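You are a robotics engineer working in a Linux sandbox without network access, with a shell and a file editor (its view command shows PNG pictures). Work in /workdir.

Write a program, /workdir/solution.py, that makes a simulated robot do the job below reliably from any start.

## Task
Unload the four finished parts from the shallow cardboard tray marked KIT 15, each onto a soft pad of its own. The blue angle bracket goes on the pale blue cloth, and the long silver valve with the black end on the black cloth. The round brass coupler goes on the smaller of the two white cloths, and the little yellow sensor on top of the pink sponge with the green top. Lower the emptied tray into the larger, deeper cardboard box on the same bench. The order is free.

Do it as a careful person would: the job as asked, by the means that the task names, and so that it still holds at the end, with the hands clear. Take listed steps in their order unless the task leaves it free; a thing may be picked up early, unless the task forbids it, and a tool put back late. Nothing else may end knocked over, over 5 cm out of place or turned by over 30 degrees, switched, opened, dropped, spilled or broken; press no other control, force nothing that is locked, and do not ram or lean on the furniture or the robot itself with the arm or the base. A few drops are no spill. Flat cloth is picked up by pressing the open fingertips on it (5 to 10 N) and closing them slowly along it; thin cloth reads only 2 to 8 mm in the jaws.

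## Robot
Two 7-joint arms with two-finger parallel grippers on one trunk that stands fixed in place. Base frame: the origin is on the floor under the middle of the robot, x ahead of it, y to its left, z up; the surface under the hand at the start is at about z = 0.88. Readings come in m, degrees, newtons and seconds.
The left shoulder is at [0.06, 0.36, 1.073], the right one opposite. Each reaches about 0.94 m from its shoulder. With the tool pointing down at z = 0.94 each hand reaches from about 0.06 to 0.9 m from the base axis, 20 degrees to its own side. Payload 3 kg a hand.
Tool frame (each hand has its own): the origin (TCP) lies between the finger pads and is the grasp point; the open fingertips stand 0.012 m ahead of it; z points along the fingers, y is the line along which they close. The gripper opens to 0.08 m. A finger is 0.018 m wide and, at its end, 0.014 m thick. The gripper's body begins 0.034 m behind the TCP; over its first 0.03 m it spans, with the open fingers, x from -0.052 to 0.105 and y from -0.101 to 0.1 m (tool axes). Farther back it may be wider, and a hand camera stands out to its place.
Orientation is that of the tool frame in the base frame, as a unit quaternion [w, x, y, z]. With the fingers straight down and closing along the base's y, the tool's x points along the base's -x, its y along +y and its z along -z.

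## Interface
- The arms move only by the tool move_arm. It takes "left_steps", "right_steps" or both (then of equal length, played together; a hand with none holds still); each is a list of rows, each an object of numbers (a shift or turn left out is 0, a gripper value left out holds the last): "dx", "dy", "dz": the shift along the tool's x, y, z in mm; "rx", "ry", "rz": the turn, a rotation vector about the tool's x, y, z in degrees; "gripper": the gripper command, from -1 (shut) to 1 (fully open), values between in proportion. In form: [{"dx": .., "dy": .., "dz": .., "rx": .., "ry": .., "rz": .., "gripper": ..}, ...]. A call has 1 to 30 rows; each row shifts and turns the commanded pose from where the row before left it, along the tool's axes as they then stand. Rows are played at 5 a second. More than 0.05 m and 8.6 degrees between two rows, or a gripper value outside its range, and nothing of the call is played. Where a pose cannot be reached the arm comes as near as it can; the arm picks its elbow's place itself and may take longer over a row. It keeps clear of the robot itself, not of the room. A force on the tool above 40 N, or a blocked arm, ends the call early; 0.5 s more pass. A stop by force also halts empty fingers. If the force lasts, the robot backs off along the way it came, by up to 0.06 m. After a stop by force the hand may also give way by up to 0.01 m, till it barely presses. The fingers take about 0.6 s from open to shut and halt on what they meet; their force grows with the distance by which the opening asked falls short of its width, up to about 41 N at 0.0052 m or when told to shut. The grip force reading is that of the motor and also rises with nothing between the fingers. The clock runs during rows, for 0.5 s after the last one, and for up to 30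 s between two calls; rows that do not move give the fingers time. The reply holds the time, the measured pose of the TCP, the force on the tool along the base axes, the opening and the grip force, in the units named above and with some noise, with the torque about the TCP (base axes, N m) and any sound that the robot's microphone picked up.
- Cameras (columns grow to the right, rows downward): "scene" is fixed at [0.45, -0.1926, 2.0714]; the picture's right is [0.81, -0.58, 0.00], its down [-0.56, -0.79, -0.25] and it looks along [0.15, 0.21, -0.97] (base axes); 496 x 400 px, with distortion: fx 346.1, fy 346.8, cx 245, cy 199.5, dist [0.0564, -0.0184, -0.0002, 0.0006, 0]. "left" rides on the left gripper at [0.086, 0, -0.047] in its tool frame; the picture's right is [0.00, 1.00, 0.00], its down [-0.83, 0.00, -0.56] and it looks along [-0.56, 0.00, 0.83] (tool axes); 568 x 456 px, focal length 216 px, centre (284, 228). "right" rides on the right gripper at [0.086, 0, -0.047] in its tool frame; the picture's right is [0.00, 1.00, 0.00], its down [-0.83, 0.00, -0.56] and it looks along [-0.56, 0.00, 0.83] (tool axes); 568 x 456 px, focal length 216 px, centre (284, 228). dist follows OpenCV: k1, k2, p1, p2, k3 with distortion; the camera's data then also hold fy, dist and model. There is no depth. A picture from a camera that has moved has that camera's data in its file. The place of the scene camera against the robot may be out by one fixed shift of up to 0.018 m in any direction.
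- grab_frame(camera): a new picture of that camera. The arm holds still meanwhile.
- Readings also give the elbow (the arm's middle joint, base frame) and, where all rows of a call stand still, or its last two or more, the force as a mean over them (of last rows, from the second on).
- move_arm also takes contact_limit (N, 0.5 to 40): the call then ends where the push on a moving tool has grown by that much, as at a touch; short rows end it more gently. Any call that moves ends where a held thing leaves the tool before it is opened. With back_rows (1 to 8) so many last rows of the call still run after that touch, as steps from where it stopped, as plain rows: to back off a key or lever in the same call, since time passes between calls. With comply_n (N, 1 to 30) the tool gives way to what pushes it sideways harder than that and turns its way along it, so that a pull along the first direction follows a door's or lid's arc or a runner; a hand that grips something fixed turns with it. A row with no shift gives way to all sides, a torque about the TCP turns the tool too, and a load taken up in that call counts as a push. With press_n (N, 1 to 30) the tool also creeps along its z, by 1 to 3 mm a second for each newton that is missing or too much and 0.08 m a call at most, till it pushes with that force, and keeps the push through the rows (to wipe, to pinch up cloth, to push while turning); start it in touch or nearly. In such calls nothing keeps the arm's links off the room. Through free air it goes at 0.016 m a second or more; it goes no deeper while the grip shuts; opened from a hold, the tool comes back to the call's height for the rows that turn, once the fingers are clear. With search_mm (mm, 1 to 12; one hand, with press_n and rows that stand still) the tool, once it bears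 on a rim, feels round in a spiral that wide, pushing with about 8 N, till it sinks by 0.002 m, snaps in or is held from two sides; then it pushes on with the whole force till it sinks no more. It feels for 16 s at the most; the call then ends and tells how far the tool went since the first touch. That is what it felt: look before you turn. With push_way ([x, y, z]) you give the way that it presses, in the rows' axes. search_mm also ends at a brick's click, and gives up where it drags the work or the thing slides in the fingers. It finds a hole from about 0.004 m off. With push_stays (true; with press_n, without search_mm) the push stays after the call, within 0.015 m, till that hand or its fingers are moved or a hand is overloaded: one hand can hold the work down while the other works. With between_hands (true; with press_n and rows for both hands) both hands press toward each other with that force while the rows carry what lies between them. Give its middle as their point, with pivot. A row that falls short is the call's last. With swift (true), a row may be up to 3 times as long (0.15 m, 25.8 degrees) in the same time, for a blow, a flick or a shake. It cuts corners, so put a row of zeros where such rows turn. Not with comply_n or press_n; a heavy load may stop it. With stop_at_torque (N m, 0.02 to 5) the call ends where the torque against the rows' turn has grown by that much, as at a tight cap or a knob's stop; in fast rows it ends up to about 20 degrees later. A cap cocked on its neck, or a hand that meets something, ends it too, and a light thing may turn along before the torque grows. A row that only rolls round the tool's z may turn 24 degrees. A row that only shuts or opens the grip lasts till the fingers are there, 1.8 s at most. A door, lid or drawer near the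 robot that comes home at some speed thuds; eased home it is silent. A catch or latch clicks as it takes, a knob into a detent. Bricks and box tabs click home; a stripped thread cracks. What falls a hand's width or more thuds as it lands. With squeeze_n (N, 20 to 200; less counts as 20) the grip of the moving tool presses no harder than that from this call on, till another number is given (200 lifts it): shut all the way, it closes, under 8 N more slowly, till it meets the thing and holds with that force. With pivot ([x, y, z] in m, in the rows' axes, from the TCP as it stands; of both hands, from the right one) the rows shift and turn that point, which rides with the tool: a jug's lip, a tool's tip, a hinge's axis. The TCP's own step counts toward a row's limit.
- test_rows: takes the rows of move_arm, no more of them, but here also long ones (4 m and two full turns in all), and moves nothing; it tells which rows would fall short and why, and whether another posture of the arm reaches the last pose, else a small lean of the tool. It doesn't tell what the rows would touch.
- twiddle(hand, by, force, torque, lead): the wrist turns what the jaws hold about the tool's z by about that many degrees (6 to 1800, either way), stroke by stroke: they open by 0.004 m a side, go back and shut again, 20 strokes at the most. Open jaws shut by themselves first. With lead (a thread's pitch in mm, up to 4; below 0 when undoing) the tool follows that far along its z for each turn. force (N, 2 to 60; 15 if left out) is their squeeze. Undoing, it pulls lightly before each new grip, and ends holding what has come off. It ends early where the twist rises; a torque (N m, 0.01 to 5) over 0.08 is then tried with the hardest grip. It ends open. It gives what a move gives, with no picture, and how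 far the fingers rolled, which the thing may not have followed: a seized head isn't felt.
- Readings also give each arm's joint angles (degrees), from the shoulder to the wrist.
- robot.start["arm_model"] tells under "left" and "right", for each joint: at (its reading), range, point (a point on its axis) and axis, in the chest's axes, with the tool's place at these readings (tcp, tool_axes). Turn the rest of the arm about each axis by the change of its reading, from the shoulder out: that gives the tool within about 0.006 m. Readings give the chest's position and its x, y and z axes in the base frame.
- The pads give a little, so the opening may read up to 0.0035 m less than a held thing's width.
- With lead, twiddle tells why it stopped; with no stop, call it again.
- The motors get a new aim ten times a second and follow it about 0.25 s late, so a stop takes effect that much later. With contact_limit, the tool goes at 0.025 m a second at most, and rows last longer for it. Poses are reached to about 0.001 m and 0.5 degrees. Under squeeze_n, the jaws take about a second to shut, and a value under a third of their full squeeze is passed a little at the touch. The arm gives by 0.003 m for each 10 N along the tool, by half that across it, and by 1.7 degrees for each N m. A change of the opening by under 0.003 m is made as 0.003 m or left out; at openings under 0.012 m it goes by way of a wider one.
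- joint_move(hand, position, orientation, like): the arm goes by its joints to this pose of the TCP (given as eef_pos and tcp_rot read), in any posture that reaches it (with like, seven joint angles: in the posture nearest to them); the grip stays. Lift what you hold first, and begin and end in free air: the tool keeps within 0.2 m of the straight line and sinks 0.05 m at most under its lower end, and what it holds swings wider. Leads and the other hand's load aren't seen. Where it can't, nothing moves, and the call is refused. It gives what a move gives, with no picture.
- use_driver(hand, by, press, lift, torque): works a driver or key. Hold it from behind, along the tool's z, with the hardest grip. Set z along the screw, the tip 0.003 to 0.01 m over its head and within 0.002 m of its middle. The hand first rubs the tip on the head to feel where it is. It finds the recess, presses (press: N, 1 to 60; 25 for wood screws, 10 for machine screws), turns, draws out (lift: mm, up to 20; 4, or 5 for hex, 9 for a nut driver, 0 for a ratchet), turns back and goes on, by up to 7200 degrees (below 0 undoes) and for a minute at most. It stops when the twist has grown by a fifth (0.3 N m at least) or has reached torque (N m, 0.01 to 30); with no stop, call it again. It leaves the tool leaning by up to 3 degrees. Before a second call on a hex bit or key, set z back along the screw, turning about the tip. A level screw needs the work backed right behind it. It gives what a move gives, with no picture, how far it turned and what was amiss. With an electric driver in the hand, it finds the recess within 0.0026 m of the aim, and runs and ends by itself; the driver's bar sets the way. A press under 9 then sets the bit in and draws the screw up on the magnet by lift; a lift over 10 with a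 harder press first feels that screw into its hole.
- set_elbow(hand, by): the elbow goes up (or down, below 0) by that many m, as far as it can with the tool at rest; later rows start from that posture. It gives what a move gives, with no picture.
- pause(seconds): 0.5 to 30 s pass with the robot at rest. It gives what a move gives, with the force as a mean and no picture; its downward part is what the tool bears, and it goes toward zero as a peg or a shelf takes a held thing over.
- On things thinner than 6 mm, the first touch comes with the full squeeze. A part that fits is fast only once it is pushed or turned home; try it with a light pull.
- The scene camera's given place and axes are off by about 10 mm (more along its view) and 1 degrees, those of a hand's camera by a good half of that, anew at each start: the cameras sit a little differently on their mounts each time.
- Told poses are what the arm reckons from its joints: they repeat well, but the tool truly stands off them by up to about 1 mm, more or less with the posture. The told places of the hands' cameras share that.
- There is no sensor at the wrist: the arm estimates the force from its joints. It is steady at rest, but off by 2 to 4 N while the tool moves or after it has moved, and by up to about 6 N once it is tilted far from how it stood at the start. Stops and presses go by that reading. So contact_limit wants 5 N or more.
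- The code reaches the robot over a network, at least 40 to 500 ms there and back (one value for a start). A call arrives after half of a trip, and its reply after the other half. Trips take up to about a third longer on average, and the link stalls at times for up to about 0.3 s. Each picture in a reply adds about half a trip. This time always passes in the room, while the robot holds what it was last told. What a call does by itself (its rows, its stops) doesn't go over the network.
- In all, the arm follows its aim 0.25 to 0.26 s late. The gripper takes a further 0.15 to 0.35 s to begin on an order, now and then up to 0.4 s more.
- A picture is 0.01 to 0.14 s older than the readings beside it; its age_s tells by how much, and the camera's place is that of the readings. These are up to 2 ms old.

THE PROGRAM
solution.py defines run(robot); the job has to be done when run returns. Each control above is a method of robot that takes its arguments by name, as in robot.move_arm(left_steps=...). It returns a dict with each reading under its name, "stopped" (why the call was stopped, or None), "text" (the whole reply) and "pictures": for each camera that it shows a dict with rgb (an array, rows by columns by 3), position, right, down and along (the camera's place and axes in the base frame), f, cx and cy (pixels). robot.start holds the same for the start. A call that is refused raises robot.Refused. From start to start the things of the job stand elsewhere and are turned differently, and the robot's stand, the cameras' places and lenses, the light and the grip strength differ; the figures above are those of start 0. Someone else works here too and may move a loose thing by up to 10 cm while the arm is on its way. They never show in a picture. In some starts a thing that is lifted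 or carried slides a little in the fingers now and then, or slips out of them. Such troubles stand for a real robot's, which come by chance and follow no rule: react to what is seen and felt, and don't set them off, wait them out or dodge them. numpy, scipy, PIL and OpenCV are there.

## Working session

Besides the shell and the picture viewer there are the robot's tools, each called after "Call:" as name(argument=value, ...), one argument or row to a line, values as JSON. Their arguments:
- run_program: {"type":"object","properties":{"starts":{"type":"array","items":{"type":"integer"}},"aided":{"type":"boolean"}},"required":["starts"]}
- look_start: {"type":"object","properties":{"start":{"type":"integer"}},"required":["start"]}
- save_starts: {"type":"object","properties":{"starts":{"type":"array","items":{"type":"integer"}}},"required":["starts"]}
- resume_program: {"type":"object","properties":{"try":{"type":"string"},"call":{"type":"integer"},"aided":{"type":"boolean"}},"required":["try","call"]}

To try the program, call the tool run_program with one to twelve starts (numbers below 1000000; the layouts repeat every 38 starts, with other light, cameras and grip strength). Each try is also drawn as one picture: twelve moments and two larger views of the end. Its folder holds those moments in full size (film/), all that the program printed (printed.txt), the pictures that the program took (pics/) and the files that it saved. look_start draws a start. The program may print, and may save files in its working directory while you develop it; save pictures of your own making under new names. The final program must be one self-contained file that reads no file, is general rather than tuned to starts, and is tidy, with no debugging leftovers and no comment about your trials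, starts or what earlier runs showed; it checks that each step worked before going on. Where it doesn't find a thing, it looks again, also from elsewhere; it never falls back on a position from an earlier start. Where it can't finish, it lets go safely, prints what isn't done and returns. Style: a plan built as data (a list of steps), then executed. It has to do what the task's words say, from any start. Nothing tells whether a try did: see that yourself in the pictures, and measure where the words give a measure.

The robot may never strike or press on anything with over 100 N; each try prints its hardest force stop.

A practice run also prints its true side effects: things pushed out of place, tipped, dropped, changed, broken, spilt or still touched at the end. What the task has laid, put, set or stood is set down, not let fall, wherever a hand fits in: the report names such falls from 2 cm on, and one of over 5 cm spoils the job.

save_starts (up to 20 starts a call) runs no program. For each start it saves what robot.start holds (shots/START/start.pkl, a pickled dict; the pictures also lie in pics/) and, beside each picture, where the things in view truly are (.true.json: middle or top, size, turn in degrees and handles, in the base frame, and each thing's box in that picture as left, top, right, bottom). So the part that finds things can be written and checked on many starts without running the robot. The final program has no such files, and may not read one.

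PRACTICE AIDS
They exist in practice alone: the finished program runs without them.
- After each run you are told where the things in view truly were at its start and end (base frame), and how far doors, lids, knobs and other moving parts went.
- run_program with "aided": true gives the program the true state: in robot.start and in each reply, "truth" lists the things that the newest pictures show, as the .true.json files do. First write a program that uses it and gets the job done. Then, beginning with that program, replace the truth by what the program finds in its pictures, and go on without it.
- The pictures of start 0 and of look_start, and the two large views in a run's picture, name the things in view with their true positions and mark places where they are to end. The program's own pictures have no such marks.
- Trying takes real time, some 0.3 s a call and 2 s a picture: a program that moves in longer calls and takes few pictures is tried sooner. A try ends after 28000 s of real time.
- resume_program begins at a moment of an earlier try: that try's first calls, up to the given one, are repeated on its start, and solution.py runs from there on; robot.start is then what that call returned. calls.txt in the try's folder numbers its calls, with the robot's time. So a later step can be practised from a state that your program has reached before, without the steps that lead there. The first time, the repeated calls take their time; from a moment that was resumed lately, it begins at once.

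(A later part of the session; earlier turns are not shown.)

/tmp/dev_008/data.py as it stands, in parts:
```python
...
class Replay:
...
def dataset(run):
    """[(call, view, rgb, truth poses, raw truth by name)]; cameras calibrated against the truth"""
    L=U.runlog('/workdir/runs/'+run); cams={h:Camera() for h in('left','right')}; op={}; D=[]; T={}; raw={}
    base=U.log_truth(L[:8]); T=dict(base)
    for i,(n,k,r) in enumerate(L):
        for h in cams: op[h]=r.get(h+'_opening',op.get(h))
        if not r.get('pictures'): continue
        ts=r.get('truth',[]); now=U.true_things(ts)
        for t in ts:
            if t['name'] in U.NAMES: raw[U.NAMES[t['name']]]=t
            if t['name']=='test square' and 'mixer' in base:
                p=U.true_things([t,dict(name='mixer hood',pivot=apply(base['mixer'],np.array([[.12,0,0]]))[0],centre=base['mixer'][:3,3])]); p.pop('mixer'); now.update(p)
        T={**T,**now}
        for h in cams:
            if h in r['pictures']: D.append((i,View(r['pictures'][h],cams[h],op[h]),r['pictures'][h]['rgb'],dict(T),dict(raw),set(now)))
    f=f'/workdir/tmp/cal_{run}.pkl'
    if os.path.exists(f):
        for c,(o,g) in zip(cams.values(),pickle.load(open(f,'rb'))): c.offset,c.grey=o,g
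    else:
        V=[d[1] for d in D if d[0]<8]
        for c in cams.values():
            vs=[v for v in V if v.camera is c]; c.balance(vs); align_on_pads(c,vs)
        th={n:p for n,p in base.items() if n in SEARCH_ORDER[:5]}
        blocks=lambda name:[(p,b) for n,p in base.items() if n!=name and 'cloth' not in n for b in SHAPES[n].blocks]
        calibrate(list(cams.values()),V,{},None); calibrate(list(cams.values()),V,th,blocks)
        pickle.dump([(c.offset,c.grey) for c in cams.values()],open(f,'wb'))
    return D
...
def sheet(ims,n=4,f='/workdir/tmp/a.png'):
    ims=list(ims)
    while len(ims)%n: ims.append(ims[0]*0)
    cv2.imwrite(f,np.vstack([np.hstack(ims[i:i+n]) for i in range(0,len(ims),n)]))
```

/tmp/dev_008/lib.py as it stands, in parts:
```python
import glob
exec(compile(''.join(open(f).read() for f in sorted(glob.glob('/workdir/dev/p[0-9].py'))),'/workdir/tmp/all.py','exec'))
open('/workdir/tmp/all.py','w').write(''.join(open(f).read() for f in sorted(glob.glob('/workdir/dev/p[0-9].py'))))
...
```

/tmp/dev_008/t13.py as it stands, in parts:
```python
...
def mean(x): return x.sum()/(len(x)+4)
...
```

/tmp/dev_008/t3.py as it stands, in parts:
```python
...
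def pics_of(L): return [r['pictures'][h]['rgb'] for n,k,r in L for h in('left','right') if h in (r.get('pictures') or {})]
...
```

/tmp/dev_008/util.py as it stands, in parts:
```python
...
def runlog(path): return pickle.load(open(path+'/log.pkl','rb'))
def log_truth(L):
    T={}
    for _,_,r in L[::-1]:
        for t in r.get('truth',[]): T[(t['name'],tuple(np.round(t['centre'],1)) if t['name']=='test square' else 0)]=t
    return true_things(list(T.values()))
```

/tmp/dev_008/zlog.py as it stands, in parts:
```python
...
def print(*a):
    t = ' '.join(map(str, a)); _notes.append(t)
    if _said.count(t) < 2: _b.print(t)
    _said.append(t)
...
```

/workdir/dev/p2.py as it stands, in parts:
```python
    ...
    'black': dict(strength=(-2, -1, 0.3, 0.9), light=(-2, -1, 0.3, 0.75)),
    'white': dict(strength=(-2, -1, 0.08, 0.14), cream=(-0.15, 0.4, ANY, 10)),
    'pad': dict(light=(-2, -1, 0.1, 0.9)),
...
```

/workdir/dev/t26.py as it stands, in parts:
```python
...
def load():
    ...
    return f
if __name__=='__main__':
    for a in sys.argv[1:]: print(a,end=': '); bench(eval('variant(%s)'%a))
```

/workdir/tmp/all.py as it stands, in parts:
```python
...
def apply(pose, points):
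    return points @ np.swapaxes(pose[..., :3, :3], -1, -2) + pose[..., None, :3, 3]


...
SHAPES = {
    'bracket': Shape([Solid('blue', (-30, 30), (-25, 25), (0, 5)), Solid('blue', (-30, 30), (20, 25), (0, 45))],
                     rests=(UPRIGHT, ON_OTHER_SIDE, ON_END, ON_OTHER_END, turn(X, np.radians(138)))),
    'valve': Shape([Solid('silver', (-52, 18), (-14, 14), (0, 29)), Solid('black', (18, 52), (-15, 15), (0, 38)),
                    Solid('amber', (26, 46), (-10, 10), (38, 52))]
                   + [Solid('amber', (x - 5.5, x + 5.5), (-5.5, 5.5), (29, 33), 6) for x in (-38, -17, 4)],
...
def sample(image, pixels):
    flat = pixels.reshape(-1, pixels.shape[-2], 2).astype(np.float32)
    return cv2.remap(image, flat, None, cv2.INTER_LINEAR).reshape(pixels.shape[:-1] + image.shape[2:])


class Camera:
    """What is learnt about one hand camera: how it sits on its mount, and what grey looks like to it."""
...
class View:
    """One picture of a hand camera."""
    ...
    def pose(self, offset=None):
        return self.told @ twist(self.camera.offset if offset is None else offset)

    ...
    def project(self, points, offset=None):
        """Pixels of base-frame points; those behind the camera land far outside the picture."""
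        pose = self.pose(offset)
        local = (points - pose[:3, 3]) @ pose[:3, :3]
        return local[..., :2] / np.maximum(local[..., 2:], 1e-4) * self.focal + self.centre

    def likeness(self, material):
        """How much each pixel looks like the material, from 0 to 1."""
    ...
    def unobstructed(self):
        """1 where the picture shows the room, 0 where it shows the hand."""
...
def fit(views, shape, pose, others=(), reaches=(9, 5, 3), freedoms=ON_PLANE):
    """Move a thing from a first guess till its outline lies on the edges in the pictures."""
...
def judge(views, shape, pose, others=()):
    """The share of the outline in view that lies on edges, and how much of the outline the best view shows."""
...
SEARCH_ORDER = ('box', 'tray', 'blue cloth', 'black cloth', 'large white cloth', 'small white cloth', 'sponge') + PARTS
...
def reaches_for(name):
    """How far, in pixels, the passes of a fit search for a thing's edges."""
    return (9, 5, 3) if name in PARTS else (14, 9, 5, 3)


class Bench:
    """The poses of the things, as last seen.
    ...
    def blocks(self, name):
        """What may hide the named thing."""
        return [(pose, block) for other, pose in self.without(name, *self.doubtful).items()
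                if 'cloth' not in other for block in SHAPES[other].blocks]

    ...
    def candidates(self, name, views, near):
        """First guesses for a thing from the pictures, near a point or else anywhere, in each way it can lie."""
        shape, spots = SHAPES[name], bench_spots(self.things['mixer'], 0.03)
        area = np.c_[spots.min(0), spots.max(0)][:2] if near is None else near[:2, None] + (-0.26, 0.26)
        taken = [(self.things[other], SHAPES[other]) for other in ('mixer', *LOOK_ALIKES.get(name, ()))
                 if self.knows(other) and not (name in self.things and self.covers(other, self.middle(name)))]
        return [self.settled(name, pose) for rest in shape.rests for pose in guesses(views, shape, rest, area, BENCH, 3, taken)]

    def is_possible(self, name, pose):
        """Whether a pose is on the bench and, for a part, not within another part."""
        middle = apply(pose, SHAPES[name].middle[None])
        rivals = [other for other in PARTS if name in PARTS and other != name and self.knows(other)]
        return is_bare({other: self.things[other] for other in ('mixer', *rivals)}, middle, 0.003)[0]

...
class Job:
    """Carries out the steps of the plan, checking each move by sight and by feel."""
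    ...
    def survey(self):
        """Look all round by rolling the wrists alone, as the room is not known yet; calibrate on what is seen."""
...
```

```bash
cd /workdir; cat > dev/t27.py <<'EOF'
"""survey benchmark: the first look round of every logged run -> pickled calibrated state in tmp/sv_RUN.pkl; prints matches"""
import sys; sys.path.insert(0,'/workdir/dev')
from data import *
import os
class Done(Exception): pass
def surveyed(run):
    L=U.runlog('/workdir/runs/'+run); job=Job(Replay(L)); got=[]
    def stop(name,views=()): got.append(views); raise Done
    job.find=stop; cal=job.calibrate
    def c(views): got.append(views); cal(views)
    job.calibrate=c
    try: job.survey()
    except Done: pass
    T=U.log_truth(L[:8]); T={**U.log_truth(L),**T}
    return job,got[-1],T,L
RUNS=sorted(r for r in os.listdir('/workdir/runs') if r[:3] in('008','010','011','018','019','020'))
if __name__=='__main__':
  for run in sys.argv[1:] or RUNS:
    try: job,V,T,L=surveyed(run)
    except Exception as e: print(run,'ERR',repr(e)); continue
    b=job.bench; out=[]
    for n in SEARCH_ORDER[:7]:
        if n not in T: out.append('   ?    '); continue
        s=fit(V,SHAPES[n],b.things.get(n,T[n]),b.blocks(n),reaches_for(n))
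        e=1000*np.linalg.norm((s.pose-T[n])[:2,3])
        out.append('%s%.2f/%.1f e%2.0f'%('+' if n in b.things else '-',s.match,s.seen,e))
    print(run.ljust(12),' | '.join(out),flush=True)
EOF
cat dev/lib.py; OMP_NUM_THREADS=1 timeout 560 python dev/t27.py $(ls runs | grep -E '^(020|019)') > tmp/o1.txt 2>&1 &
cd /workdir; OMP_NUM_THREADS=1 timeout 560 python dev/t27.py $(ls runs | grep -E '^(008|010|011)') > tmp/o2.txt 2>&1; wait; cat tmp/o1.txt tmp/o2.txt
```

```text
import glob
exec(compile(''.join(open(f).read() for f in sorted(glob.glob('/workdir/dev/p[0-9].py'))),'/workdir/tmp/all.py','exec'))
open('/workdir/tmp/all.py','w').write(''.join(open(f).read() for f in sorted(glob.glob('/workdir/dev/p[0-9].py'))))
np.set_printoptions(suppress=True,linewidth=200,precision=3)
019_start15  +0.95/0.9 e 2 | +0.94/1.0 e 1 | +0.93/1.0 e 1 | +0.96/1.0 e 1 | +0.96/1.0 e 1 | +0.82/1.0 e 2 | +0.79/0.8 e 2
019_start16  +0.89/1.0 e 1 | +0.88/1.0 e 0 | +0.96/1.0 e 1 | +0.85/1.0 e 2 | +0.96/1.0 e 2 | +0.87/1.0 e 0 | +0.71/0.8 e 2
019_start17  +0.91/1.0 e 2 | +0.91/1.0 e 1 | +0.96/1.0 e 1 | +0.91/1.0 e 2 | +0.95/0.9 e 4 | +0.84/1.0 e 2 | +0.72/0.8 e 2
019_start18  +0.93/1.0 e 1 | +0.85/1.0 e 1 | +0.95/1.0 e 1 | +0.93/1.0 e 1 | +0.96/1.0 e 2 | +0.87/1.0 e 6 | +0.69/0.7 e 2
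019_start19  +0.93/1.0 e 0 | +0.87/1.0 e 1 | +0.95/1.0 e 1 | +0.91/1.0 e 2 | +0.95/1.0 e 2 | +0.86/1.0 e 3 | +0.70/0.8 e 2
019_start20  +0.92/1.0 e 2 | +0.91/1.0 e 1 | +0.94/1.0 e 1 | +0.91/1.0 e 0 | +0.97/1.0 e 1 | +0.84/1.0 e 3 | +0.73/0.8 e 2
020_start21  +0.93/1.0 e 2 | +0.87/1.0 e 1 | +0.93/1.0 e 1 | +0.87/1.0 e 2 | +0.92/1.0 e 1 | -0.73/1.0 e 3 | +0.72/0.8 e 0
020_start23  +0.91/1.0 e 2 | +0.83/1.0 e 1 | +0.91/1.0 e 1 | +0.86/1.0 e 1 | +0.94/1.0 e 1 | +0.74/0.6 e 3 | +0.76/0.8 e 1
020_start24  +0.92/1.0 e 1 | +0.90/1.0 e 1 | +0.96/1.0 e 2 | +0.92/1.0 e 2 | +0.97/1.0 e 2 | +0.83/1.0 e 2 | +0.65/0.8 e 1
020_start25  +0.92/1.0 e 1 | +0.91/1.0 e 1 | +0.95/1.0 e 1 | +0.95/1.0 e 1 | +0.95/0.9 e 1 | +0.83/1.0 e 3 | +0.72/0.8 e 1
020_start26  +0.91/1.0 e 0 | +0.80/1.0 e 0 | +0.93/1.0 e 3 | +0.86/1.0 e 5 | +0.93/1.0 e 4 | +0.83/1.0 e 6 | +0.78/0.8 e 1
020_start40  +0.92/0.9 e 1 | +0.90/1.0 e 0 | +0.93/1.0 e 1 | +0.87/1.0 e 1 | +0.96/1.0 e 1 | +0.81/1.0 e 3 | +0.71/0.8 e 2
020_start53  +0.93/0.8 e 1 | +0.93/1.0 e 1 | +0.92/1.0 e 2 | +0.95/1.0 e 1 | +0.96/1.0 e 1 | +0.80/1.0 e 3 | +0.77/0.8 e 2
020_start54  +0.93/1.0 e 3 | +0.91/1.0 e 1 | +0.93/1.0 e 0 | +0.95/1.0 e 1 | +0.97/1.0 e 2 | +0.84/1.0 e 2 | +0.73/0.8 e 1
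020_start55  +0.93/1.0 e 1 | +0.89/1.0 e 1 | +0.93/1.0 e 1 | +0.79/1.0 e 2 | +0.96/1.0 e 1 | +0.83/1.0 e 1 | +0.73/0.8 e 2
020_start56  +0.92/1.0 e 1 | +0.84/1.0 e 1 | +0.94/1.0 e 1 | +0.93/1.0 e 1 | +0.95/1.0 e 1 | +0.85/0.9 e 6 | +0.70/0.7 e 3
020_start57  +0.93/1.0 e 0 | +0.92/1.0 e 0 | +0.95/1.0 e 1 | +0.95/1.0 e 1 | +0.96/1.0 e 1 | +0.82/1.0 e 3 | +0.76/0.8 e 1
020_start58  +0.93/1.0 e 1 | +0.93/1.0 e 0 | +0.94/1.0 e 1 | +0.94/1.0 e 0 | +0.97/1.0 e 1 | +0.82/1.0 e 2 | +0.77/0.8 e 1
008_start1   +0.88/1.0 e 2 | +0.89/1.0 e 1 | +0.94/0.9 e 1 | +0.95/1.0 e 0 | +0.96/1.0 e 1 | +0.78/1.0 e 4 | +0.69/0.8 e 0
008_start2   +0.92/1.0 e 1 | +0.90/1.0 e 1 | +0.94/1.0 e 1 | +0.96/1.0 e 1 | +0.96/1.0 e 1 | +0.81/1.0 e 2 | +0.77/0.8 e 2
008_start22  +0.89/0.9 e 2 | +0.93/1.0 e 2 | +0.93/1.0 e 0 | +0.94/1.0 e 1 | +0.96/1.0 e 0 | +0.77/1.0 e 0 | +0.76/0.8 e 1
008_start27  +0.91/1.0 e 1 | +0.90/1.0 e 0 | +0.94/1.0 e 1 | +0.86/1.0 e 2 | +0.94/1.0 e 1 | +0.81/1.0 e 2 | +0.70/0.8 e 0
008_start3   +0.92/1.0 e 2 | +0.90/1.0 e 1 | +0.93/1.0 e 1 | +0.88/1.0 e 0 | +0.95/1.0 e 2 | +0.77/1.0 e 3 | +0.74/0.8 e 1
008_start8   +0.94/1.0 e 1 | +0.90/1.0 e 1 | +0.96/1.0 e 2 | +0.96/1.0 e 1 | +0.96/1.0 e 1 | +0.81/0.9 e 4 | +0.78/0.8 e 3
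010_start0   +0.91/0.9 e 2 | +0.91/1.0 e 1 | +0.94/1.0 e 0 | +0.94/1.0 e 0 | +0.96/1.0 e 1 | +0.80/1.0 e 0 | +0.79/0.8 e 2
010_start1   +0.87/1.0 e 2 | +0.89/1.0 e 1 | +0.94/0.9 e 1 | +0.94/1.0 e 0 | +0.96/1.0 e 1 | +0.78/1.0 e 4 | +0.68/0.8 e 0
010_start14  +0.92/1.0 e 1 | +0.86/1.0 e 1 | +0.94/1.0 e 2 | +0.93/0.9 e 3 | +0.93/1.0 e 3 | +0.83/1.0 e 4 | +0.72/0.8 e 2
010_start27  +0.91/1.0 e 1 | +0.90/1.0 e 0 | +0.93/1.0 e 1 | +0.86/1.0 e 2 | +0.94/1.0 e 1 | +0.81/1.0 e 2 | +0.70/0.8 e 0
010_start3   +0.92/1.0 e 2 | +0.90/1.0 e 1 | +0.93/1.0 e 1 | +0.88/1.0 e 0 | +0.95/1.0 e 2 | +0.77/1.0 e 3 | +0.74/0.8 e 1bash:  6957 Killed                     OMP_NUM_THREADS=1 timeout 560 python dev/t27.py $(ls runs | grep -E '^(008|010|011)') > tmp/o2.txt 2>&1
```

```bash
cd /workdir; cat > dev/t28.py <<'EOF'
import sys; sys.path.insert(0,'/workdir/dev')
from t27 import *
run=sys.argv[1]; n=sys.argv[2] if len(sys.argv)>2 else 'small white cloth'
job,V,T,L=surveyed(run); b=job.bench; b.things.pop(n,None)
print(T[n][:3,3],[ (a.camera.grey) for a in job.arms])
for g in b.candidates(n,V,None):
    s=fit(V,SHAPES[n],g,b.blocks(n),reaches_for(n)); print(g[:2,3],s.pose[:2,3],s.match,s.seen,b.is_possible(n,s.pose))
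P=pics_of(L[:8]); ims=[]
mat=SHAPES[n].solids[0].material
for v,p in zip(V,P):
    px=v.project(apply(T[n],np.mgrid[-5:6,-5:6,:1].reshape(3,-1).T*.012)); ok=sample(v.unobstructed(),px.clip(-9,2000))>.9
    if ok.sum()>5:
        f=sample(v.features-v.camera.grey,px)[ok]; print(ok.sum(),np.median(f,0),f.std(0),'like',sample(v.likeness(mat),px)[ok].mean())
    ims.append(cv2.cvtColor((v.likeness(mat)*255).astype(np.uint8),cv2.COLOR_GRAY2BGR)[:400])
sheet(ims,3)
EOF
OMP_NUM_THREADS=1 timeout 200 python dev/t28.py 020_start21
```

```text
[0.943 0.418 0.88 ] [array([4.776, 0.084, 0.069], dtype=float32), array([4.832, 0.109, 0.106], dtype=float32)]
[0.972 0.354] [0.963 0.346] 0.22472076309957292 1.0 True
[0.94  0.354] [0.948 0.345] 0.44511415206456084 1.0 True
[0.893 0.473] [0.877 0.472] 0.11880905481806542 0.859375 True
121 [ 0.351 -0.007  0.022] [0.048 0.002 0.005] like 0.99734527
121 [ 0.481 -0.005  0.025] [0.05  0.004 0.006] like 1.0
121 [ 0.546 -0.009  0.019] [0.051 0.003 0.005] like 1.0
121 [ 0.541 -0.006  0.019] [0.05  0.004 0.005] like 1.0
53 [ 0.36  -0.007  0.022] [0.052 0.003 0.005] like 0.9936594
```

View /workdir/tmp/a.png

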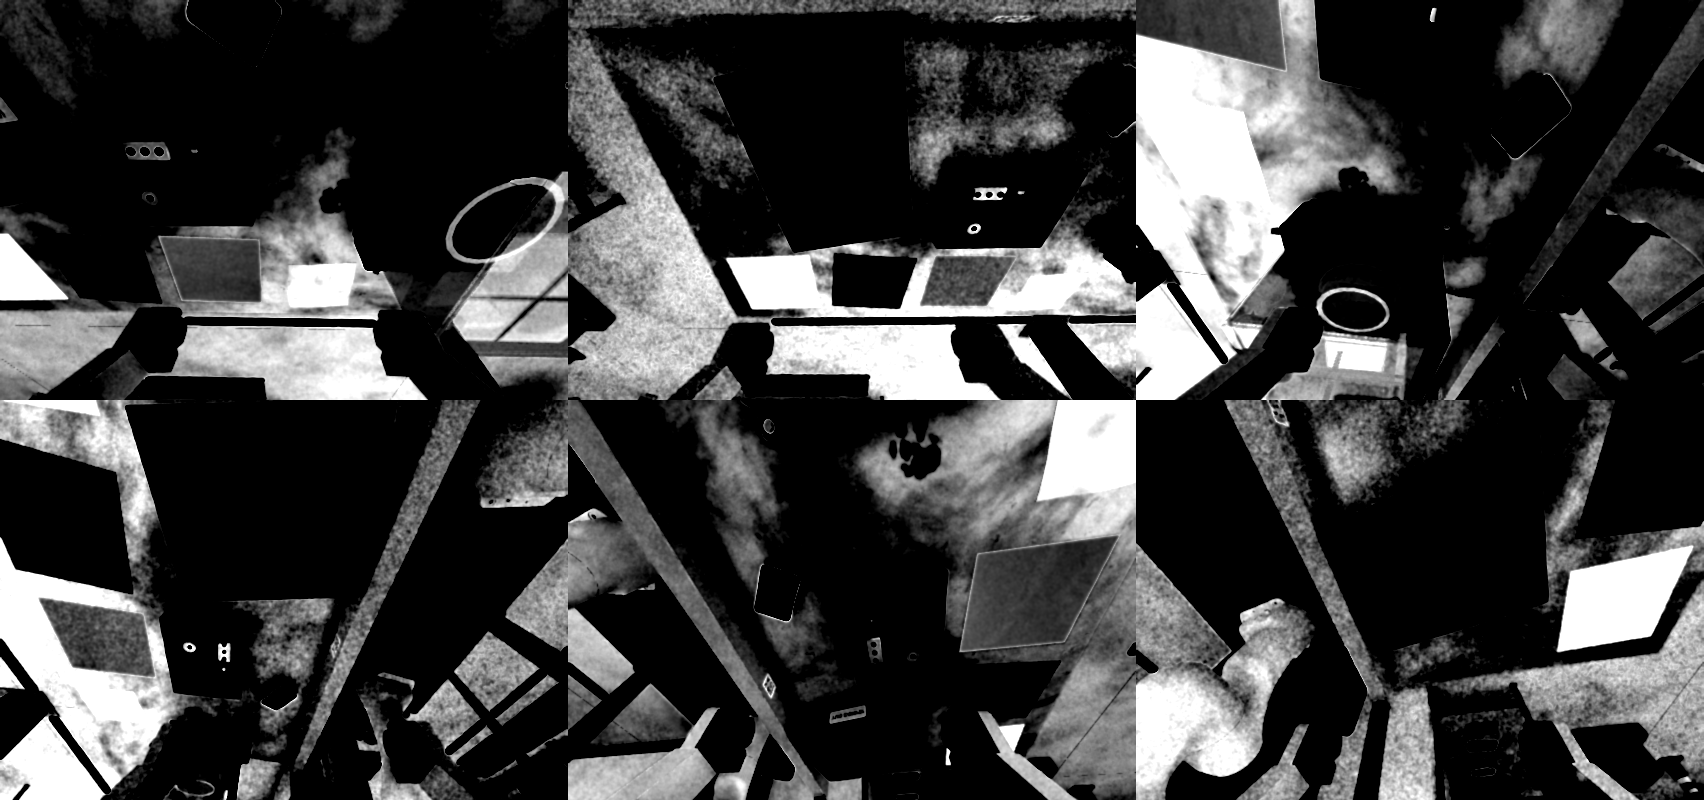

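```bash
cd /workdir; cat > dev/t29.py <<'EOF'
"""cache of surveys: tmp/sv/RUN.pkl ; load_sv(run) -> bench, views, truth"""
import sys; sys.path.insert(0,'/workdir/dev')
from data import *
import os
os.makedirs('/workdir/tmp/sv',exist_ok=True)
def load_sv(run):
    d=pickle.load(open(f'/workdir/tmp/sv/{run}.pkl','rb')); cams={}
    for h,(o,g) in d['cams'].items(): c=cams[h]=Camera(); c.offset,c.grey=o,g
    b=Bench(); b.things=dict(d['things'])
    return b,[View(p,cams[h],0.08) for h,p in d['pics']],d['T'],d
SV=sorted(f[:-4] for f in os.listdir('/workdir/tmp/sv'))
if __name__=='__main__':
    run=sys.argv[1]; L=U.runlog('/workdir/runs/'+run)
    k=[i for i,(n,_,r) in enumerate(L) if i>7 or i==len(L)-1][0]
    s=L[k][2].get('snap') or L[0][2].get('end')
    if not s: print('no snap',run); sys.exit()
    T={**U.log_truth(L),**U.log_truth(L[:8])}
    pics=[(h,r['pictures'][h]) for n,_,r in L[:8] for h in('left','right') if h in (r.get('pictures') or {})]
    pickle.dump(dict(cams=dict(zip(('left','right'),s['cams'])),things=s['things'],T=T,pics=pics,start=[{k:v for k,v in r.items() if k not in('snap','end')} for _,_,r in L[:8]],calls=[(n,k) for n,k,_ in L[:8]]),open(f'/workdir/tmp/sv/{run}.pkl','wb'))
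EOF
for r in $(ls runs | grep -E '^(008|010|011|019|020)'); do OMP_NUM_THREADS=1 timeout 100 python dev/t29.py $r; done; ls tmp/sv | wc -l; free -g | head -2
```

```text
38
               total        used        free      shared  buff/cache   available
Mem:               3           0           2           0           1           3
```

```bash
cd /workdir; cat > dev/t30.py <<'EOF'
"""cream values of the rag and the bench round it"""
import sys; sys.path.insert(0,'/workdir/dev')
from t29 import *
n='small white cloth'
for run in SV:
    b,V,T,d=load_sv(run); out=[]
    g=np.mgrid[-10:11,-10:11,:1].reshape(3,-1).T*.011; r=np.abs(g).max(1)
    for v in V:
        px=v.project(apply(T[n],g)).clip(-9,2000); ok=sample(v.unobstructed(),px)>.9
        f=sample(v.features-v.camera.grey,px); cream=f[:,0]+4*(f[:,2]-f[:,1])
        if (ok&(r<.07)).sum()>30 and (ok&(r>.09)).sum()>30: out.append('%.2f/%.2f'%(np.median(cream[ok&(r<.07)]),np.median(cream[ok&(r>.09)])))
    print(run.ljust(12),T[n][:2,3],*out)
EOF
OMP_NUM_THREADS=1 timeout 500 python dev/t30.py
```

```text
008_start1   [0.943 0.418] 0.50/0.27 0.47/0.10 0.54/0.29
008_start2   [ 0.407 -0.368] 0.42/0.00 0.38/0.09 0.38/-0.01
008_start22  [ 0.407 -0.368] 0.28/0.04 0.45/0.04 0.49/0.17 0.36/0.06
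008_start27  [0.843 0.418] 0.40/0.06 0.58/0.23 0.46/0.14 0.52/0.17 0.51/0.11
008_start3   [0.843 0.518] 0.52/0.32 0.50/0.10 0.59/0.30 0.61/0.23 0.54/0.11
008_start8   [0.893 0.468] 0.56/0.35 0.49/0.05 0.49/0.15 0.57/0.15
010_start0   [ 0.357 -0.318] 0.46/-0.01 0.45/0.08 0.46/0.05
010_start1   [0.943 0.418] 0.50/0.27 0.47/0.10 0.54/0.28
010_start14  [0.943 0.418] 0.57/0.25 0.56/0.19 0.46/0.14 0.62/0.24
010_start27  [0.843 0.418] 0.40/0.05 0.58/0.23 0.46/0.13 0.52/0.17 0.51/0.12
010_start3   [0.843 0.518] 0.52/0.31 0.50/0.10 0.60/0.30 0.61/0.22 0.52/0.11
010_start5   [ 0.407 -0.368] 0.42/0.16 0.42/0.07 0.40/0.10 0.33/0.01
011_start10  [ 0.357 -0.318] 0.43/-0.01 0.45/0.00 0.43/0.02
011_start11  [ 0.457 -0.418] 0.42/0.09 0.35/0.08 0.42/0.01 0.48/0.20 0.36/0.08
011_start12  [0.943 0.468] 0.32/0.01 0.51/0.10 0.54/0.18 0.53/0.15
011_start13  [0.893 0.418] 0.35/0.06 0.38/0.07 0.39/0.08 0.42/0.12 0.41/0.07
011_start4   [ 0.357 -0.418] 0.44/0.22 0.37/-0.06 0.48/0.18 0.46/0.13
011_start6   [ 0.407 -0.468] 0.46/0.20 0.39/-0.05 0.50/0.18 0.47/0.16
011_start7   [0.893 0.418] 0.54/0.21 0.60/0.16 0.45/0.08 0.67/0.25 0.43/0.06
011_start9   [ 0.357 -0.318] 0.49/0.02 0.47/0.10 0.43/0.04
019_start15  [ 0.407 -0.368] 0.46/0.10 0.42/-0.06 0.37/-0.05 0.38/-0.02
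019_start16  [0.893 0.418] 0.54/0.17 0.48/0.03 0.46/0.06
019_start17  [0.843 0.418] 0.51/0.13 0.54/0.09 0.55/0.15 0.56/0.10
019_start18  [0.943 0.418] 0.61/0.27 0.49/0.10 0.58/0.20
019_start19  [0.943 0.468] 0.53/0.22 0.45/0.07 0.56/0.24 0.56/0.20
019_start20  [0.843 0.418] 0.44/0.12 0.45/0.02 0.51/0.15 0.43/0.14 0.41/0.04
020_start21  [0.943 0.418] 0.47/0.22 0.60/0.30 0.65/0.37 0.64/0.38 0.48/0.17
020_start23  [0.943 0.468] 0.57/0.34 0.47/0.04 0.50/0.27
020_start24  [0.943 0.418] 0.51/0.10 0.41/-0.06 0.54/0.11 0.35/-0.06
020_start25  [0.843 0.418] 0.41/0.16 0.53/0.16 0.46/0.13 0.56/0.15
020_start26  [0.943 0.468] 0.55/0.23 0.50/0.13 0.52/0.25 0.54/0.18
020_start40  [ 0.407 -0.368] 0.40/0.04 0.47/-0.01 0.49/0.10 0.33/-0.06
020_start53  [ 0.407 -0.368] 0.30/0.01 0.40/-0.00 0.39/0.09 0.40/-0.00
020_start54  [0.893 0.418] 0.46/0.17 0.44/0.09 0.47/0.15 0.45/0.13
020_start55  [0.843 0.418] 0.43/0.17 0.38/0.00 0.45/0.14
020_start56  [0.943 0.418] 0.55/0.27 0.56/0.14 0.62/0.17
020_start57  [0.943 0.468] 0.45/0.17 0.45/0.09 0.47/0.14 0.47/0.09
020_start58  [0.843 0.418] 0.47/0.14 0.47/0.01 0.47/0.10 0.46/0.08
```

```bash
cd /workdir; cat > dev/t31.py <<'EOF'
"""rank of the true first guess, matches of true and false fits; all views and single views"""
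import sys; sys.path.insert(0,'/workdir/dev')
from t29 import *
import lib
n=sys.argv[1]; exec(sys.argv[2] if len(sys.argv)>2 else '')
g0=lib.guesses
lib.guesses=lambda views,shape,rest,area,floor,count,taken=(): g0(views,shape,rest,area,floor,6,taken)
def trial(b,V,T,near):
    rank=None; true=0; false=0
    for k,g in enumerate(b.candidates(n,V,near)):
        s=fit(V,SHAPES[n],g,b.blocks(n),reaches_for(n))
        if np.linalg.norm((s.pose-T[n])[:2,3])<.012:
            rank=k if rank is None else rank; true=max(true,s.match)
        elif s.seen>.35: false=max(false,s.match)
    return '%s:%.2f/%.2f'%('-' if rank is None else rank,true,false)
for run in SV:
    if run[:3]=='010' and '008'+run[3:] in SV: continue
    b,V,T,d=load_sv(run); b.things.pop(n,None)
    print(run.ljust(12),trial(b,V,T,None),' single',*[trial(b,[v],T,T[n][:3,3]+(.03,.05,0)) for v in V if judge([v],SHAPES[n],T[n],b.blocks(n)).seen>.6],flush=True)
EOF
OMP_NUM_THREADS=1 timeout 560 python dev/t31.py 'small white cloth' > tmp/o1.txt & 
cd /workdir; OMP_NUM_THREADS=1 timeout 560 python dev/t31.py 'small white cloth' "MATERIALS['white']['cream']=(-0.15,0.7,9,10)" > tmp/o2.txt; wait; paste -d'\n' tmp/o1.txt tmp/o2.txt
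```

```text
008_start1   0:0.79/0.39  single 1:0.63/0.34 0:0.87/0.42
008_start1   0:0.79/0.38  single 0:0.63/0.35 0:0.88/0.41
008_start2   0:0.81/0.28  single 0:0.74/0.42 0:0.84/0.33 0:0.81/0.55
008_start2   0:0.79/0.22  single 0:0.75/0.39 0:0.80/0.27 0:0.81/0.54
008_start22  0:0.77/0.33  single 2:0.67/0.43 0:0.83/0.37 0:0.76/0.56
008_start22  0:0.76/0.31  single 1:0.60/0.32 0:0.83/0.36 0:0.73/0.54
008_start27  0:0.81/0.41  single 0:0.82/0.37 0:0.81/0.38 0:0.77/0.47 0:0.72/0.16
008_start27  0:0.83/0.39  single 0:0.81/0.33 0:0.86/0.42 0:0.79/0.40 0:0.74/0.34
008_start3   0:0.77/0.46  single 0:0.56/0.32 0:0.88/0.45
008_start3   0:0.80/0.43  single 0:0.57/0.36 0:0.89/0.33
008_start8   0:0.81/0.47  single 0:0.70/0.33 0:0.86/0.76 0:0.80/0.27
008_start8   0:0.81/0.47  single 0:0.67/0.32 0:0.87/0.65 0:0.81/0.31
010_start0   0:0.80/0.29  single 0:0.73/0.42 0:0.83/0.34 0:0.79/0.66
010_start0   0:0.81/0.32  single 0:0.75/0.43 0:0.83/0.25 0:0.82/0.60
010_start14  0:0.83/0.37  single 1:0.82/0.37 0:0.81/0.49 1:0.82/0.26 0:0.84/0.44
010_start14  0:0.86/0.37  single 0:0.84/0.37 0:0.86/0.49 0:0.82/0.35 0:0.87/0.45
010_start5   0:0.76/0.38  single -:0.00/0.26 0:0.82/0.37 0:0.78/0.58
010_start5   0:0.73/0.29  single 1:0.58/0.29 0:0.80/0.37 0:0.69/0.57
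011_start10  0:0.84/0.27  single 0:0.75/0.37 0:0.87/0.41 0:0.81/0.43
011_start10  0:0.85/0.36  single 0:0.76/0.37 0:0.88/0.32 0:0.82/0.39
011_start11  0:0.76/0.31  single 0:0.72/0.34 1:0.71/0.38 0:0.81/0.38
011_start11  0:0.73/0.30  single 0:0.68/0.27 0:0.73/0.28 0:0.74/0.31
011_start12  0:0.85/0.45  single 0:0.82/0.44 0:0.87/0.43 1:0.80/0.43
011_start12  0:0.86/0.43  single 0:0.80/0.40 0:0.88/0.45 0:0.83/0.44
011_start13  0:0.83/0.42  single 0:0.80/0.35 0:0.86/0.42 0:0.82/0.42
011_start13  0:0.79/0.36  single 0:0.70/0.32 0:0.85/0.38 0:0.77/0.36
011_start4   0:0.72/0.37  single -:0.00/0.29 0:0.77/0.44 0:0.72/0.47
011_start4   0:0.71/0.31  single 1:0.19/0.34 0:0.76/0.44 0:0.72/0.47
011_start6   0:0.76/0.39  single -:0.00/0.28 1:0.77/0.38 0:0.83/0.37 0:0.71/0.38
011_start6   0:0.76/0.34  single 1:0.48/0.38 0:0.76/0.40 0:0.82/0.33 0:0.73/0.34
011_start7   0:0.82/0.44  single 0:0.78/0.37 0:0.85/0.43 0:0.80/0.39
011_start7   0:0.85/0.53  single 0:0.81/0.37 0:0.88/0.34 0:0.81/0.35
011_start9   0:0.78/0.42  single 0:0.82/0.40 0:0.81/0.48
011_start9   0:0.78/0.30  single 0:0.84/0.40 0:0.83/0.42
019_start15  0:0.82/0.33  single 0:0.76/0.31 0:0.85/0.45 0:0.82/0.53
019_start15  0:0.81/0.29  single 0:0.75/0.39 0:0.84/0.43 0:0.81/0.52
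019_start16  0:0.87/0.42  single 0:0.84/0.36 0:0.84/0.43 0:0.85/0.42
019_start16  0:0.89/0.39  single 0:0.86/0.34 0:0.85/0.36 0:0.86/0.35
019_start17  0:0.84/0.46  single 0:0.83/0.45 0:0.84/0.43 0:0.86/0.48
019_start17  0:0.87/0.43  single 0:0.85/0.43 0:0.87/0.42 0:0.87/0.43
019_start18  0:0.87/0.41  single 0:0.83/0.43 0:0.85/0.42 -:0.00/0.40
019_start18  0:0.88/0.58  single 0:0.84/0.36 0:0.86/0.42 0:0.83/0.37
019_start19  0:0.86/0.38  single 0:0.81/0.38 0:0.87/0.25 1:0.83/0.39
019_start19  0:0.86/0.38  single 0:0.80/0.37 0:0.88/0.00 0:0.84/0.42
019_start20  0:0.84/0.43  single 0:0.81/0.38 0:0.85/0.63 0:0.78/0.41 1:0.82/0.40
019_start20  0:0.84/0.38  single 0:0.82/0.34 0:0.86/0.37 0:0.82/0.39 0:0.79/0.55
020_start21  4:0.73/0.45  single 0:0.68/0.38 4:0.75/0.42 -:0.00/0.42 -:0.00/0.30
020_start21  0:0.76/0.43  single 0:0.66/0.37 0:0.79/0.45 0:0.71/0.44 0:0.82/0.35
020_start23  1:0.74/0.46  single
020_start23  0:0.73/0.42  single
020_start24  0:0.83/0.43  single 0:0.81/0.41 0:0.89/0.43 0:0.76/0.39
020_start24  0:0.84/0.29  single 0:0.84/0.42 0:0.89/0.32 0:0.79/0.37
020_start25  0:0.83/0.42  single 0:0.81/0.36 0:0.85/0.38 0:0.81/0.36 0:0.84/0.41
020_start25  0:0.85/0.40  single 0:0.80/0.38 0:0.87/0.39 0:0.82/0.33 0:0.87/0.42
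020_start26  0:0.83/0.36  single 0:0.81/0.38 0:0.82/0.31 0:0.81/0.39
020_start26  0:0.86/0.35  single 0:0.82/0.40 0:0.85/0.33 0:0.86/0.25
020_start40  0:0.81/0.35  single 0:0.74/0.34 0:0.83/0.45 0:0.82/0.29
020_start40  0:0.81/0.31  single 0:0.71/0.28 0:0.86/0.48 0:0.79/0.26
020_start53  0:0.80/0.32  single 0:0.76/0.36 0:0.81/0.50 0:0.78/0.46
020_start53  0:0.77/0.27  single 0:0.76/0.28 0:0.78/0.47 0:0.78/0.46
020_start54  0:0.84/0.45  single 0:0.81/0.40 0:0.88/0.41 0:0.81/0.42
020_start54  0:0.84/0.41  single 0:0.80/0.37 0:0.89/0.37 0:0.82/0.39
020_start55  0:0.83/0.44  single 0:0.72/0.38 0:0.83/0.42
020_start55  0:0.80/0.41  single 0:0.66/0.36 0:0.84/0.41
020_start56  0:0.85/0.39  single 0:0.73/0.39 0:0.86/0.57 0:0.86/0.42
020_start56  0:0.86/0.40  single 0:0.76/0.29 0:0.88/0.39 0:0.88/0.42
020_start57  0:0.82/0.45  single 0:0.76/0.36 0:0.87/0.53 0:0.81/0.42
020_start57  0:0.82/0.40  single 0:0.74/0.34 0:0.88/0.49 0:0.82/0.40
020_start58  0:0.82/0.41  single 0:0.79/0.40 0:0.86/0.51 0:0.78/0.41
020_start58  0:0.83/0.40  single 0:0.77/0.36 0:0.88/0.41 0:0.81/0.39
```

```bash
cd /workdir; sed -i 's/cream=(-0.15, 0.4, ANY, 10)/cream=(-0.15, 0.7, ANY, 10)/' dev/p2.py; grep -n "cream=" dev/p2.py
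sed -i 's/        elif s.seen>.35: false=max(false,s.match)/        elif s.seen>.35 and np.linalg.norm((s.pose-T[n])[:2,3])>.04 and b.is_possible(n,s.pose): false=max(false,s.match)/' dev/t31.py
(OMP_NUM_THREADS=1 timeout 560 python dev/t31.py 'blue cloth' > tmp/o1.txt;  OMP_NUM_THREADS=1 timeout 300 python dev/t31.py 'small white cloth' > tmp/o3.txt) & 
cd /workdir; OMP_NUM_THREADS=1 timeout 560 python dev/t31.py 'large white cloth'  > tmp/o2.txt; OMP_NUM_THREADS=1 timeout 300 python dev/t31.py 'black cloth' > tmp/o4.txt; wait; echo blue; cat tmp/o1.txt; for i in 2 3 4; do echo; echo $i; grep -E -- '(-|[1-9]):|/0\.[5-9]|:0\.[0-6]' tmp/o$i.txt; done
```

```text
21:    'white': dict(strength=(-2, -1, 0.08, 0.14), cream=(-0.15, 0.7, ANY, 10)),
97:            values = dict(light=np.exp(light), strength=np.hypot(red, yellow), cream=light + 4 * (yellow - red),
blue
008_start1   0:0.94/0.39  single 0:0.89/0.39 0:0.89/0.39 0:0.89/0.40 0:0.90/0.25
008_start2   0:0.94/0.37  single 0:0.91/0.32 0:0.89/0.37 0:0.89/0.31
008_start22  0:0.93/0.35  single 0:0.87/0.31 0:0.90/0.32 0:0.88/0.33 0:0.87/0.31
008_start27  0:0.94/0.35  single 0:0.92/0.32 0:0.86/0.38 0:0.86/0.37 0:0.92/0.37
008_start3   0:0.93/0.40  single 0:0.88/0.34 0:0.88/0.32 0:0.88/0.37 0:0.89/0.40
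008_start8   0:0.96/0.39  single 0:0.91/0.37 0:0.92/0.38 0:0.90/0.25 0:0.93/0.39
010_start0   0:0.94/0.31  single 0:0.90/0.37 0:0.90/0.31 0:0.86/0.37
010_start14  0:0.94/0.28  single 0:0.90/0.36 0:0.88/0.32 0:0.91/0.43 0:0.91/0.42
010_start5   0:0.90/0.34  single 0:0.87/0.46 0:0.89/0.32 0:0.85/0.33 0:0.86/0.31
011_start10  0:0.95/0.41  single 0:0.91/0.36 0:0.91/0.40 0:0.89/0.42
011_start11  0:0.93/0.39  single 0:0.89/0.31 0:0.92/0.46 0:0.92/0.32 0:0.86/0.31 0:0.89/0.32
011_start12  0:0.94/0.38  single 0:0.90/0.37 0:0.89/0.37 0:0.90/0.34 0:0.92/0.41
011_start13  0:0.94/0.38  single 0:0.91/0.32 0:0.87/0.37 0:0.88/0.34 0:0.92/0.38
011_start4   0:0.92/0.37  single 0:0.86/0.45 0:0.90/0.32 0:0.88/0.35 0:0.88/0.47
011_start6   0:0.93/0.32  single 0:0.89/0.47 0:0.91/0.32 0:0.87/0.30 0:0.89/0.45
011_start7   0:0.95/0.37  single 0:0.91/0.32 0:0.89/0.46 0:0.90/0.38 0:0.91/0.37
011_start9   0:0.93/0.40  single 0:0.90/0.31 0:0.88/0.31 0:0.89/0.49
019_start15  0:0.93/0.37  single 0:0.89/0.31 0:0.91/0.33 0:0.87/0.34 0:0.88/0.39
019_start16  0:0.96/0.39  single 0:0.92/0.32 0:0.92/0.38 0:0.89/0.45 0:0.90/0.44 0:0.91/0.44
019_start17  0:0.96/0.42  single 0:0.93/0.33 0:0.91/0.51 0:0.88/0.47 0:0.92/0.36 0:0.92/0.46
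019_start18  0:0.95/0.38  single 0:0.91/0.30 0:0.91/0.40 0:0.92/0.36
019_start19  0:0.95/0.33  single 0:0.91/0.37 0:0.90/0.24 0:0.92/0.35 0:0.90/0.27
019_start20  0:0.94/0.33  single 0:0.91/0.32 0:0.89/0.37 0:0.87/0.34 0:0.92/0.37
020_start21  0:0.93/0.35  single 0:0.91/0.36 0:0.85/0.34 0:0.86/0.33 0:0.92/0.39
020_start23  0:0.91/0.30  single 0:0.86/0.29 0:0.88/0.38 0:0.86/0.31
020_start24  0:0.96/0.00  single 0:0.93/0.34 0:0.93/0.38 0:0.92/0.36 0:0.93/0.38
020_start25  0:0.95/0.42  single 0:0.92/0.36 0:0.89/0.34 0:0.91/0.39 0:0.92/0.42
020_start26  0:0.93/0.33  single 0:0.92/0.41 0:0.85/0.41 0:0.89/0.33
020_start40  0:0.93/0.35  single 0:0.91/0.47 0:0.92/0.32 0:0.86/0.37 0:0.88/0.44
020_start53  0:0.92/0.34  single 0:0.91/0.32 0:0.88/0.31
020_start54  0:0.93/0.38  single 0:0.91/0.34 0:0.88/0.38 0:0.87/0.29 0:0.92/0.37
020_start55  0:0.93/0.33  single 0:0.89/0.32 0:0.90/0.38 0:0.87/0.45 0:0.87/0.32 0:0.91/0.38
020_start56  0:0.94/0.37  single 0:0.90/0.29 0:0.90/0.32 0:0.92/0.40
020_start57  0:0.95/0.36  single 0:0.92/0.31 0:0.88/0.25 0:0.91/0.42 0:0.93/0.38
020_start58  0:0.94/0.33  single 0:0.91/0.32 0:0.90/0.38 0:0.89/0.39 0:0.91/0.32

2
010_start0   0:0.96/0.42  single 0:0.91/0.42 0:0.93/0.42 0:0.92/0.41 -:0.00/0.50
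011_start6   0:0.96/0.41  single -:0.00/0.49 0:0.93/0.40 0:0.93/0.32
011_start7   0:0.96/0.44  single 0:0.90/0.15 0:0.91/0.55 0:0.93/0.43
019_start15  0:0.96/0.35  single 0:0.91/0.52 0:0.91/0.32 0:0.93/0.38
019_start18  0:0.97/0.00  single 0:0.93/0.34 0:0.90/0.55 0:0.93/0.38
020_start23  0:0.95/0.43  single 0:0.92/0.46 0:0.89/0.50 0:0.93/0.39
020_start53  0:0.96/0.39  single 0:0.91/0.51 0:0.93/0.33 0:0.90/0.48
020_start55  0:0.96/0.31  single 0:0.89/0.33 0:0.92/0.32 -:0.00/0.04 0:0.91/0.33
020_start56  0:0.96/0.00  single 0:0.91/0.50 0:0.91/0.50 0:0.93/0.36
020_start57  0:0.97/0.38  single 0:0.92/0.35 0:0.91/0.50 0:0.93/0.43

3
008_start1   0:0.79/0.38  single 0:0.63/0.32 0:0.88/0.41
008_start22  0:0.76/0.31  single 1:0.60/0.05 0:0.83/0.32 0:0.73/0.25
008_start3   0:0.80/0.43  single 0:0.57/0.36 0:0.89/0.33
008_start8   0:0.81/0.40  single 0:0.67/0.32 0:0.87/0.40 0:0.81/0.26
010_start5   0:0.73/0.29  single 1:0.58/0.29 0:0.80/0.00 0:0.69/0.23
011_start11  0:0.73/0.30  single 0:0.68/0.27 0:0.73/0.26 0:0.74/0.31
011_start4   0:0.71/0.31  single 1:0.19/0.34 0:0.76/0.27 0:0.72/0.30
011_start6   0:0.76/0.34  single 1:0.48/0.07 0:0.76/0.19 0:0.82/0.00 0:0.73/0.34
020_start21  0:0.76/0.43  single 0:0.66/0.37 0:0.79/0.45 0:0.71/0.44 0:0.82/0.35
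020_start55  0:0.80/0.41  single 0:0.66/0.36 0:0.84/0.41

4
008_start2   0:0.96/0.39  single 0:0.92/0.50 0:0.90/0.30 0:0.92/0.33
008_start22  0:0.94/0.34  single 0:0.91/0.50 0:0.91/0.29 0:0.90/0.51
011_start4   0:0.95/0.38  single 0:0.88/0.45 0:0.90/0.38 0:0.91/0.50 0:0.92/0.34 0:0.89/0.34
019_start15  0:0.96/0.38  single 0:0.90/0.49 0:0.92/0.51 0:0.92/0.31 0:0.92/0.49
019_start16  0:0.85/0.28  single 0:0.91/0.33 0:0.72/0.29 0:0.65/0.22 0:0.91/0.39
019_start20  0:0.91/0.39  single 0:0.87/0.27 0:0.87/0.35 0:0.86/0.50 0:0.88/0.33
020_start53  0:0.95/0.31  single 0:0.88/0.46 0:0.90/0.50 0:0.92/0.47 0:0.91/0.32
```

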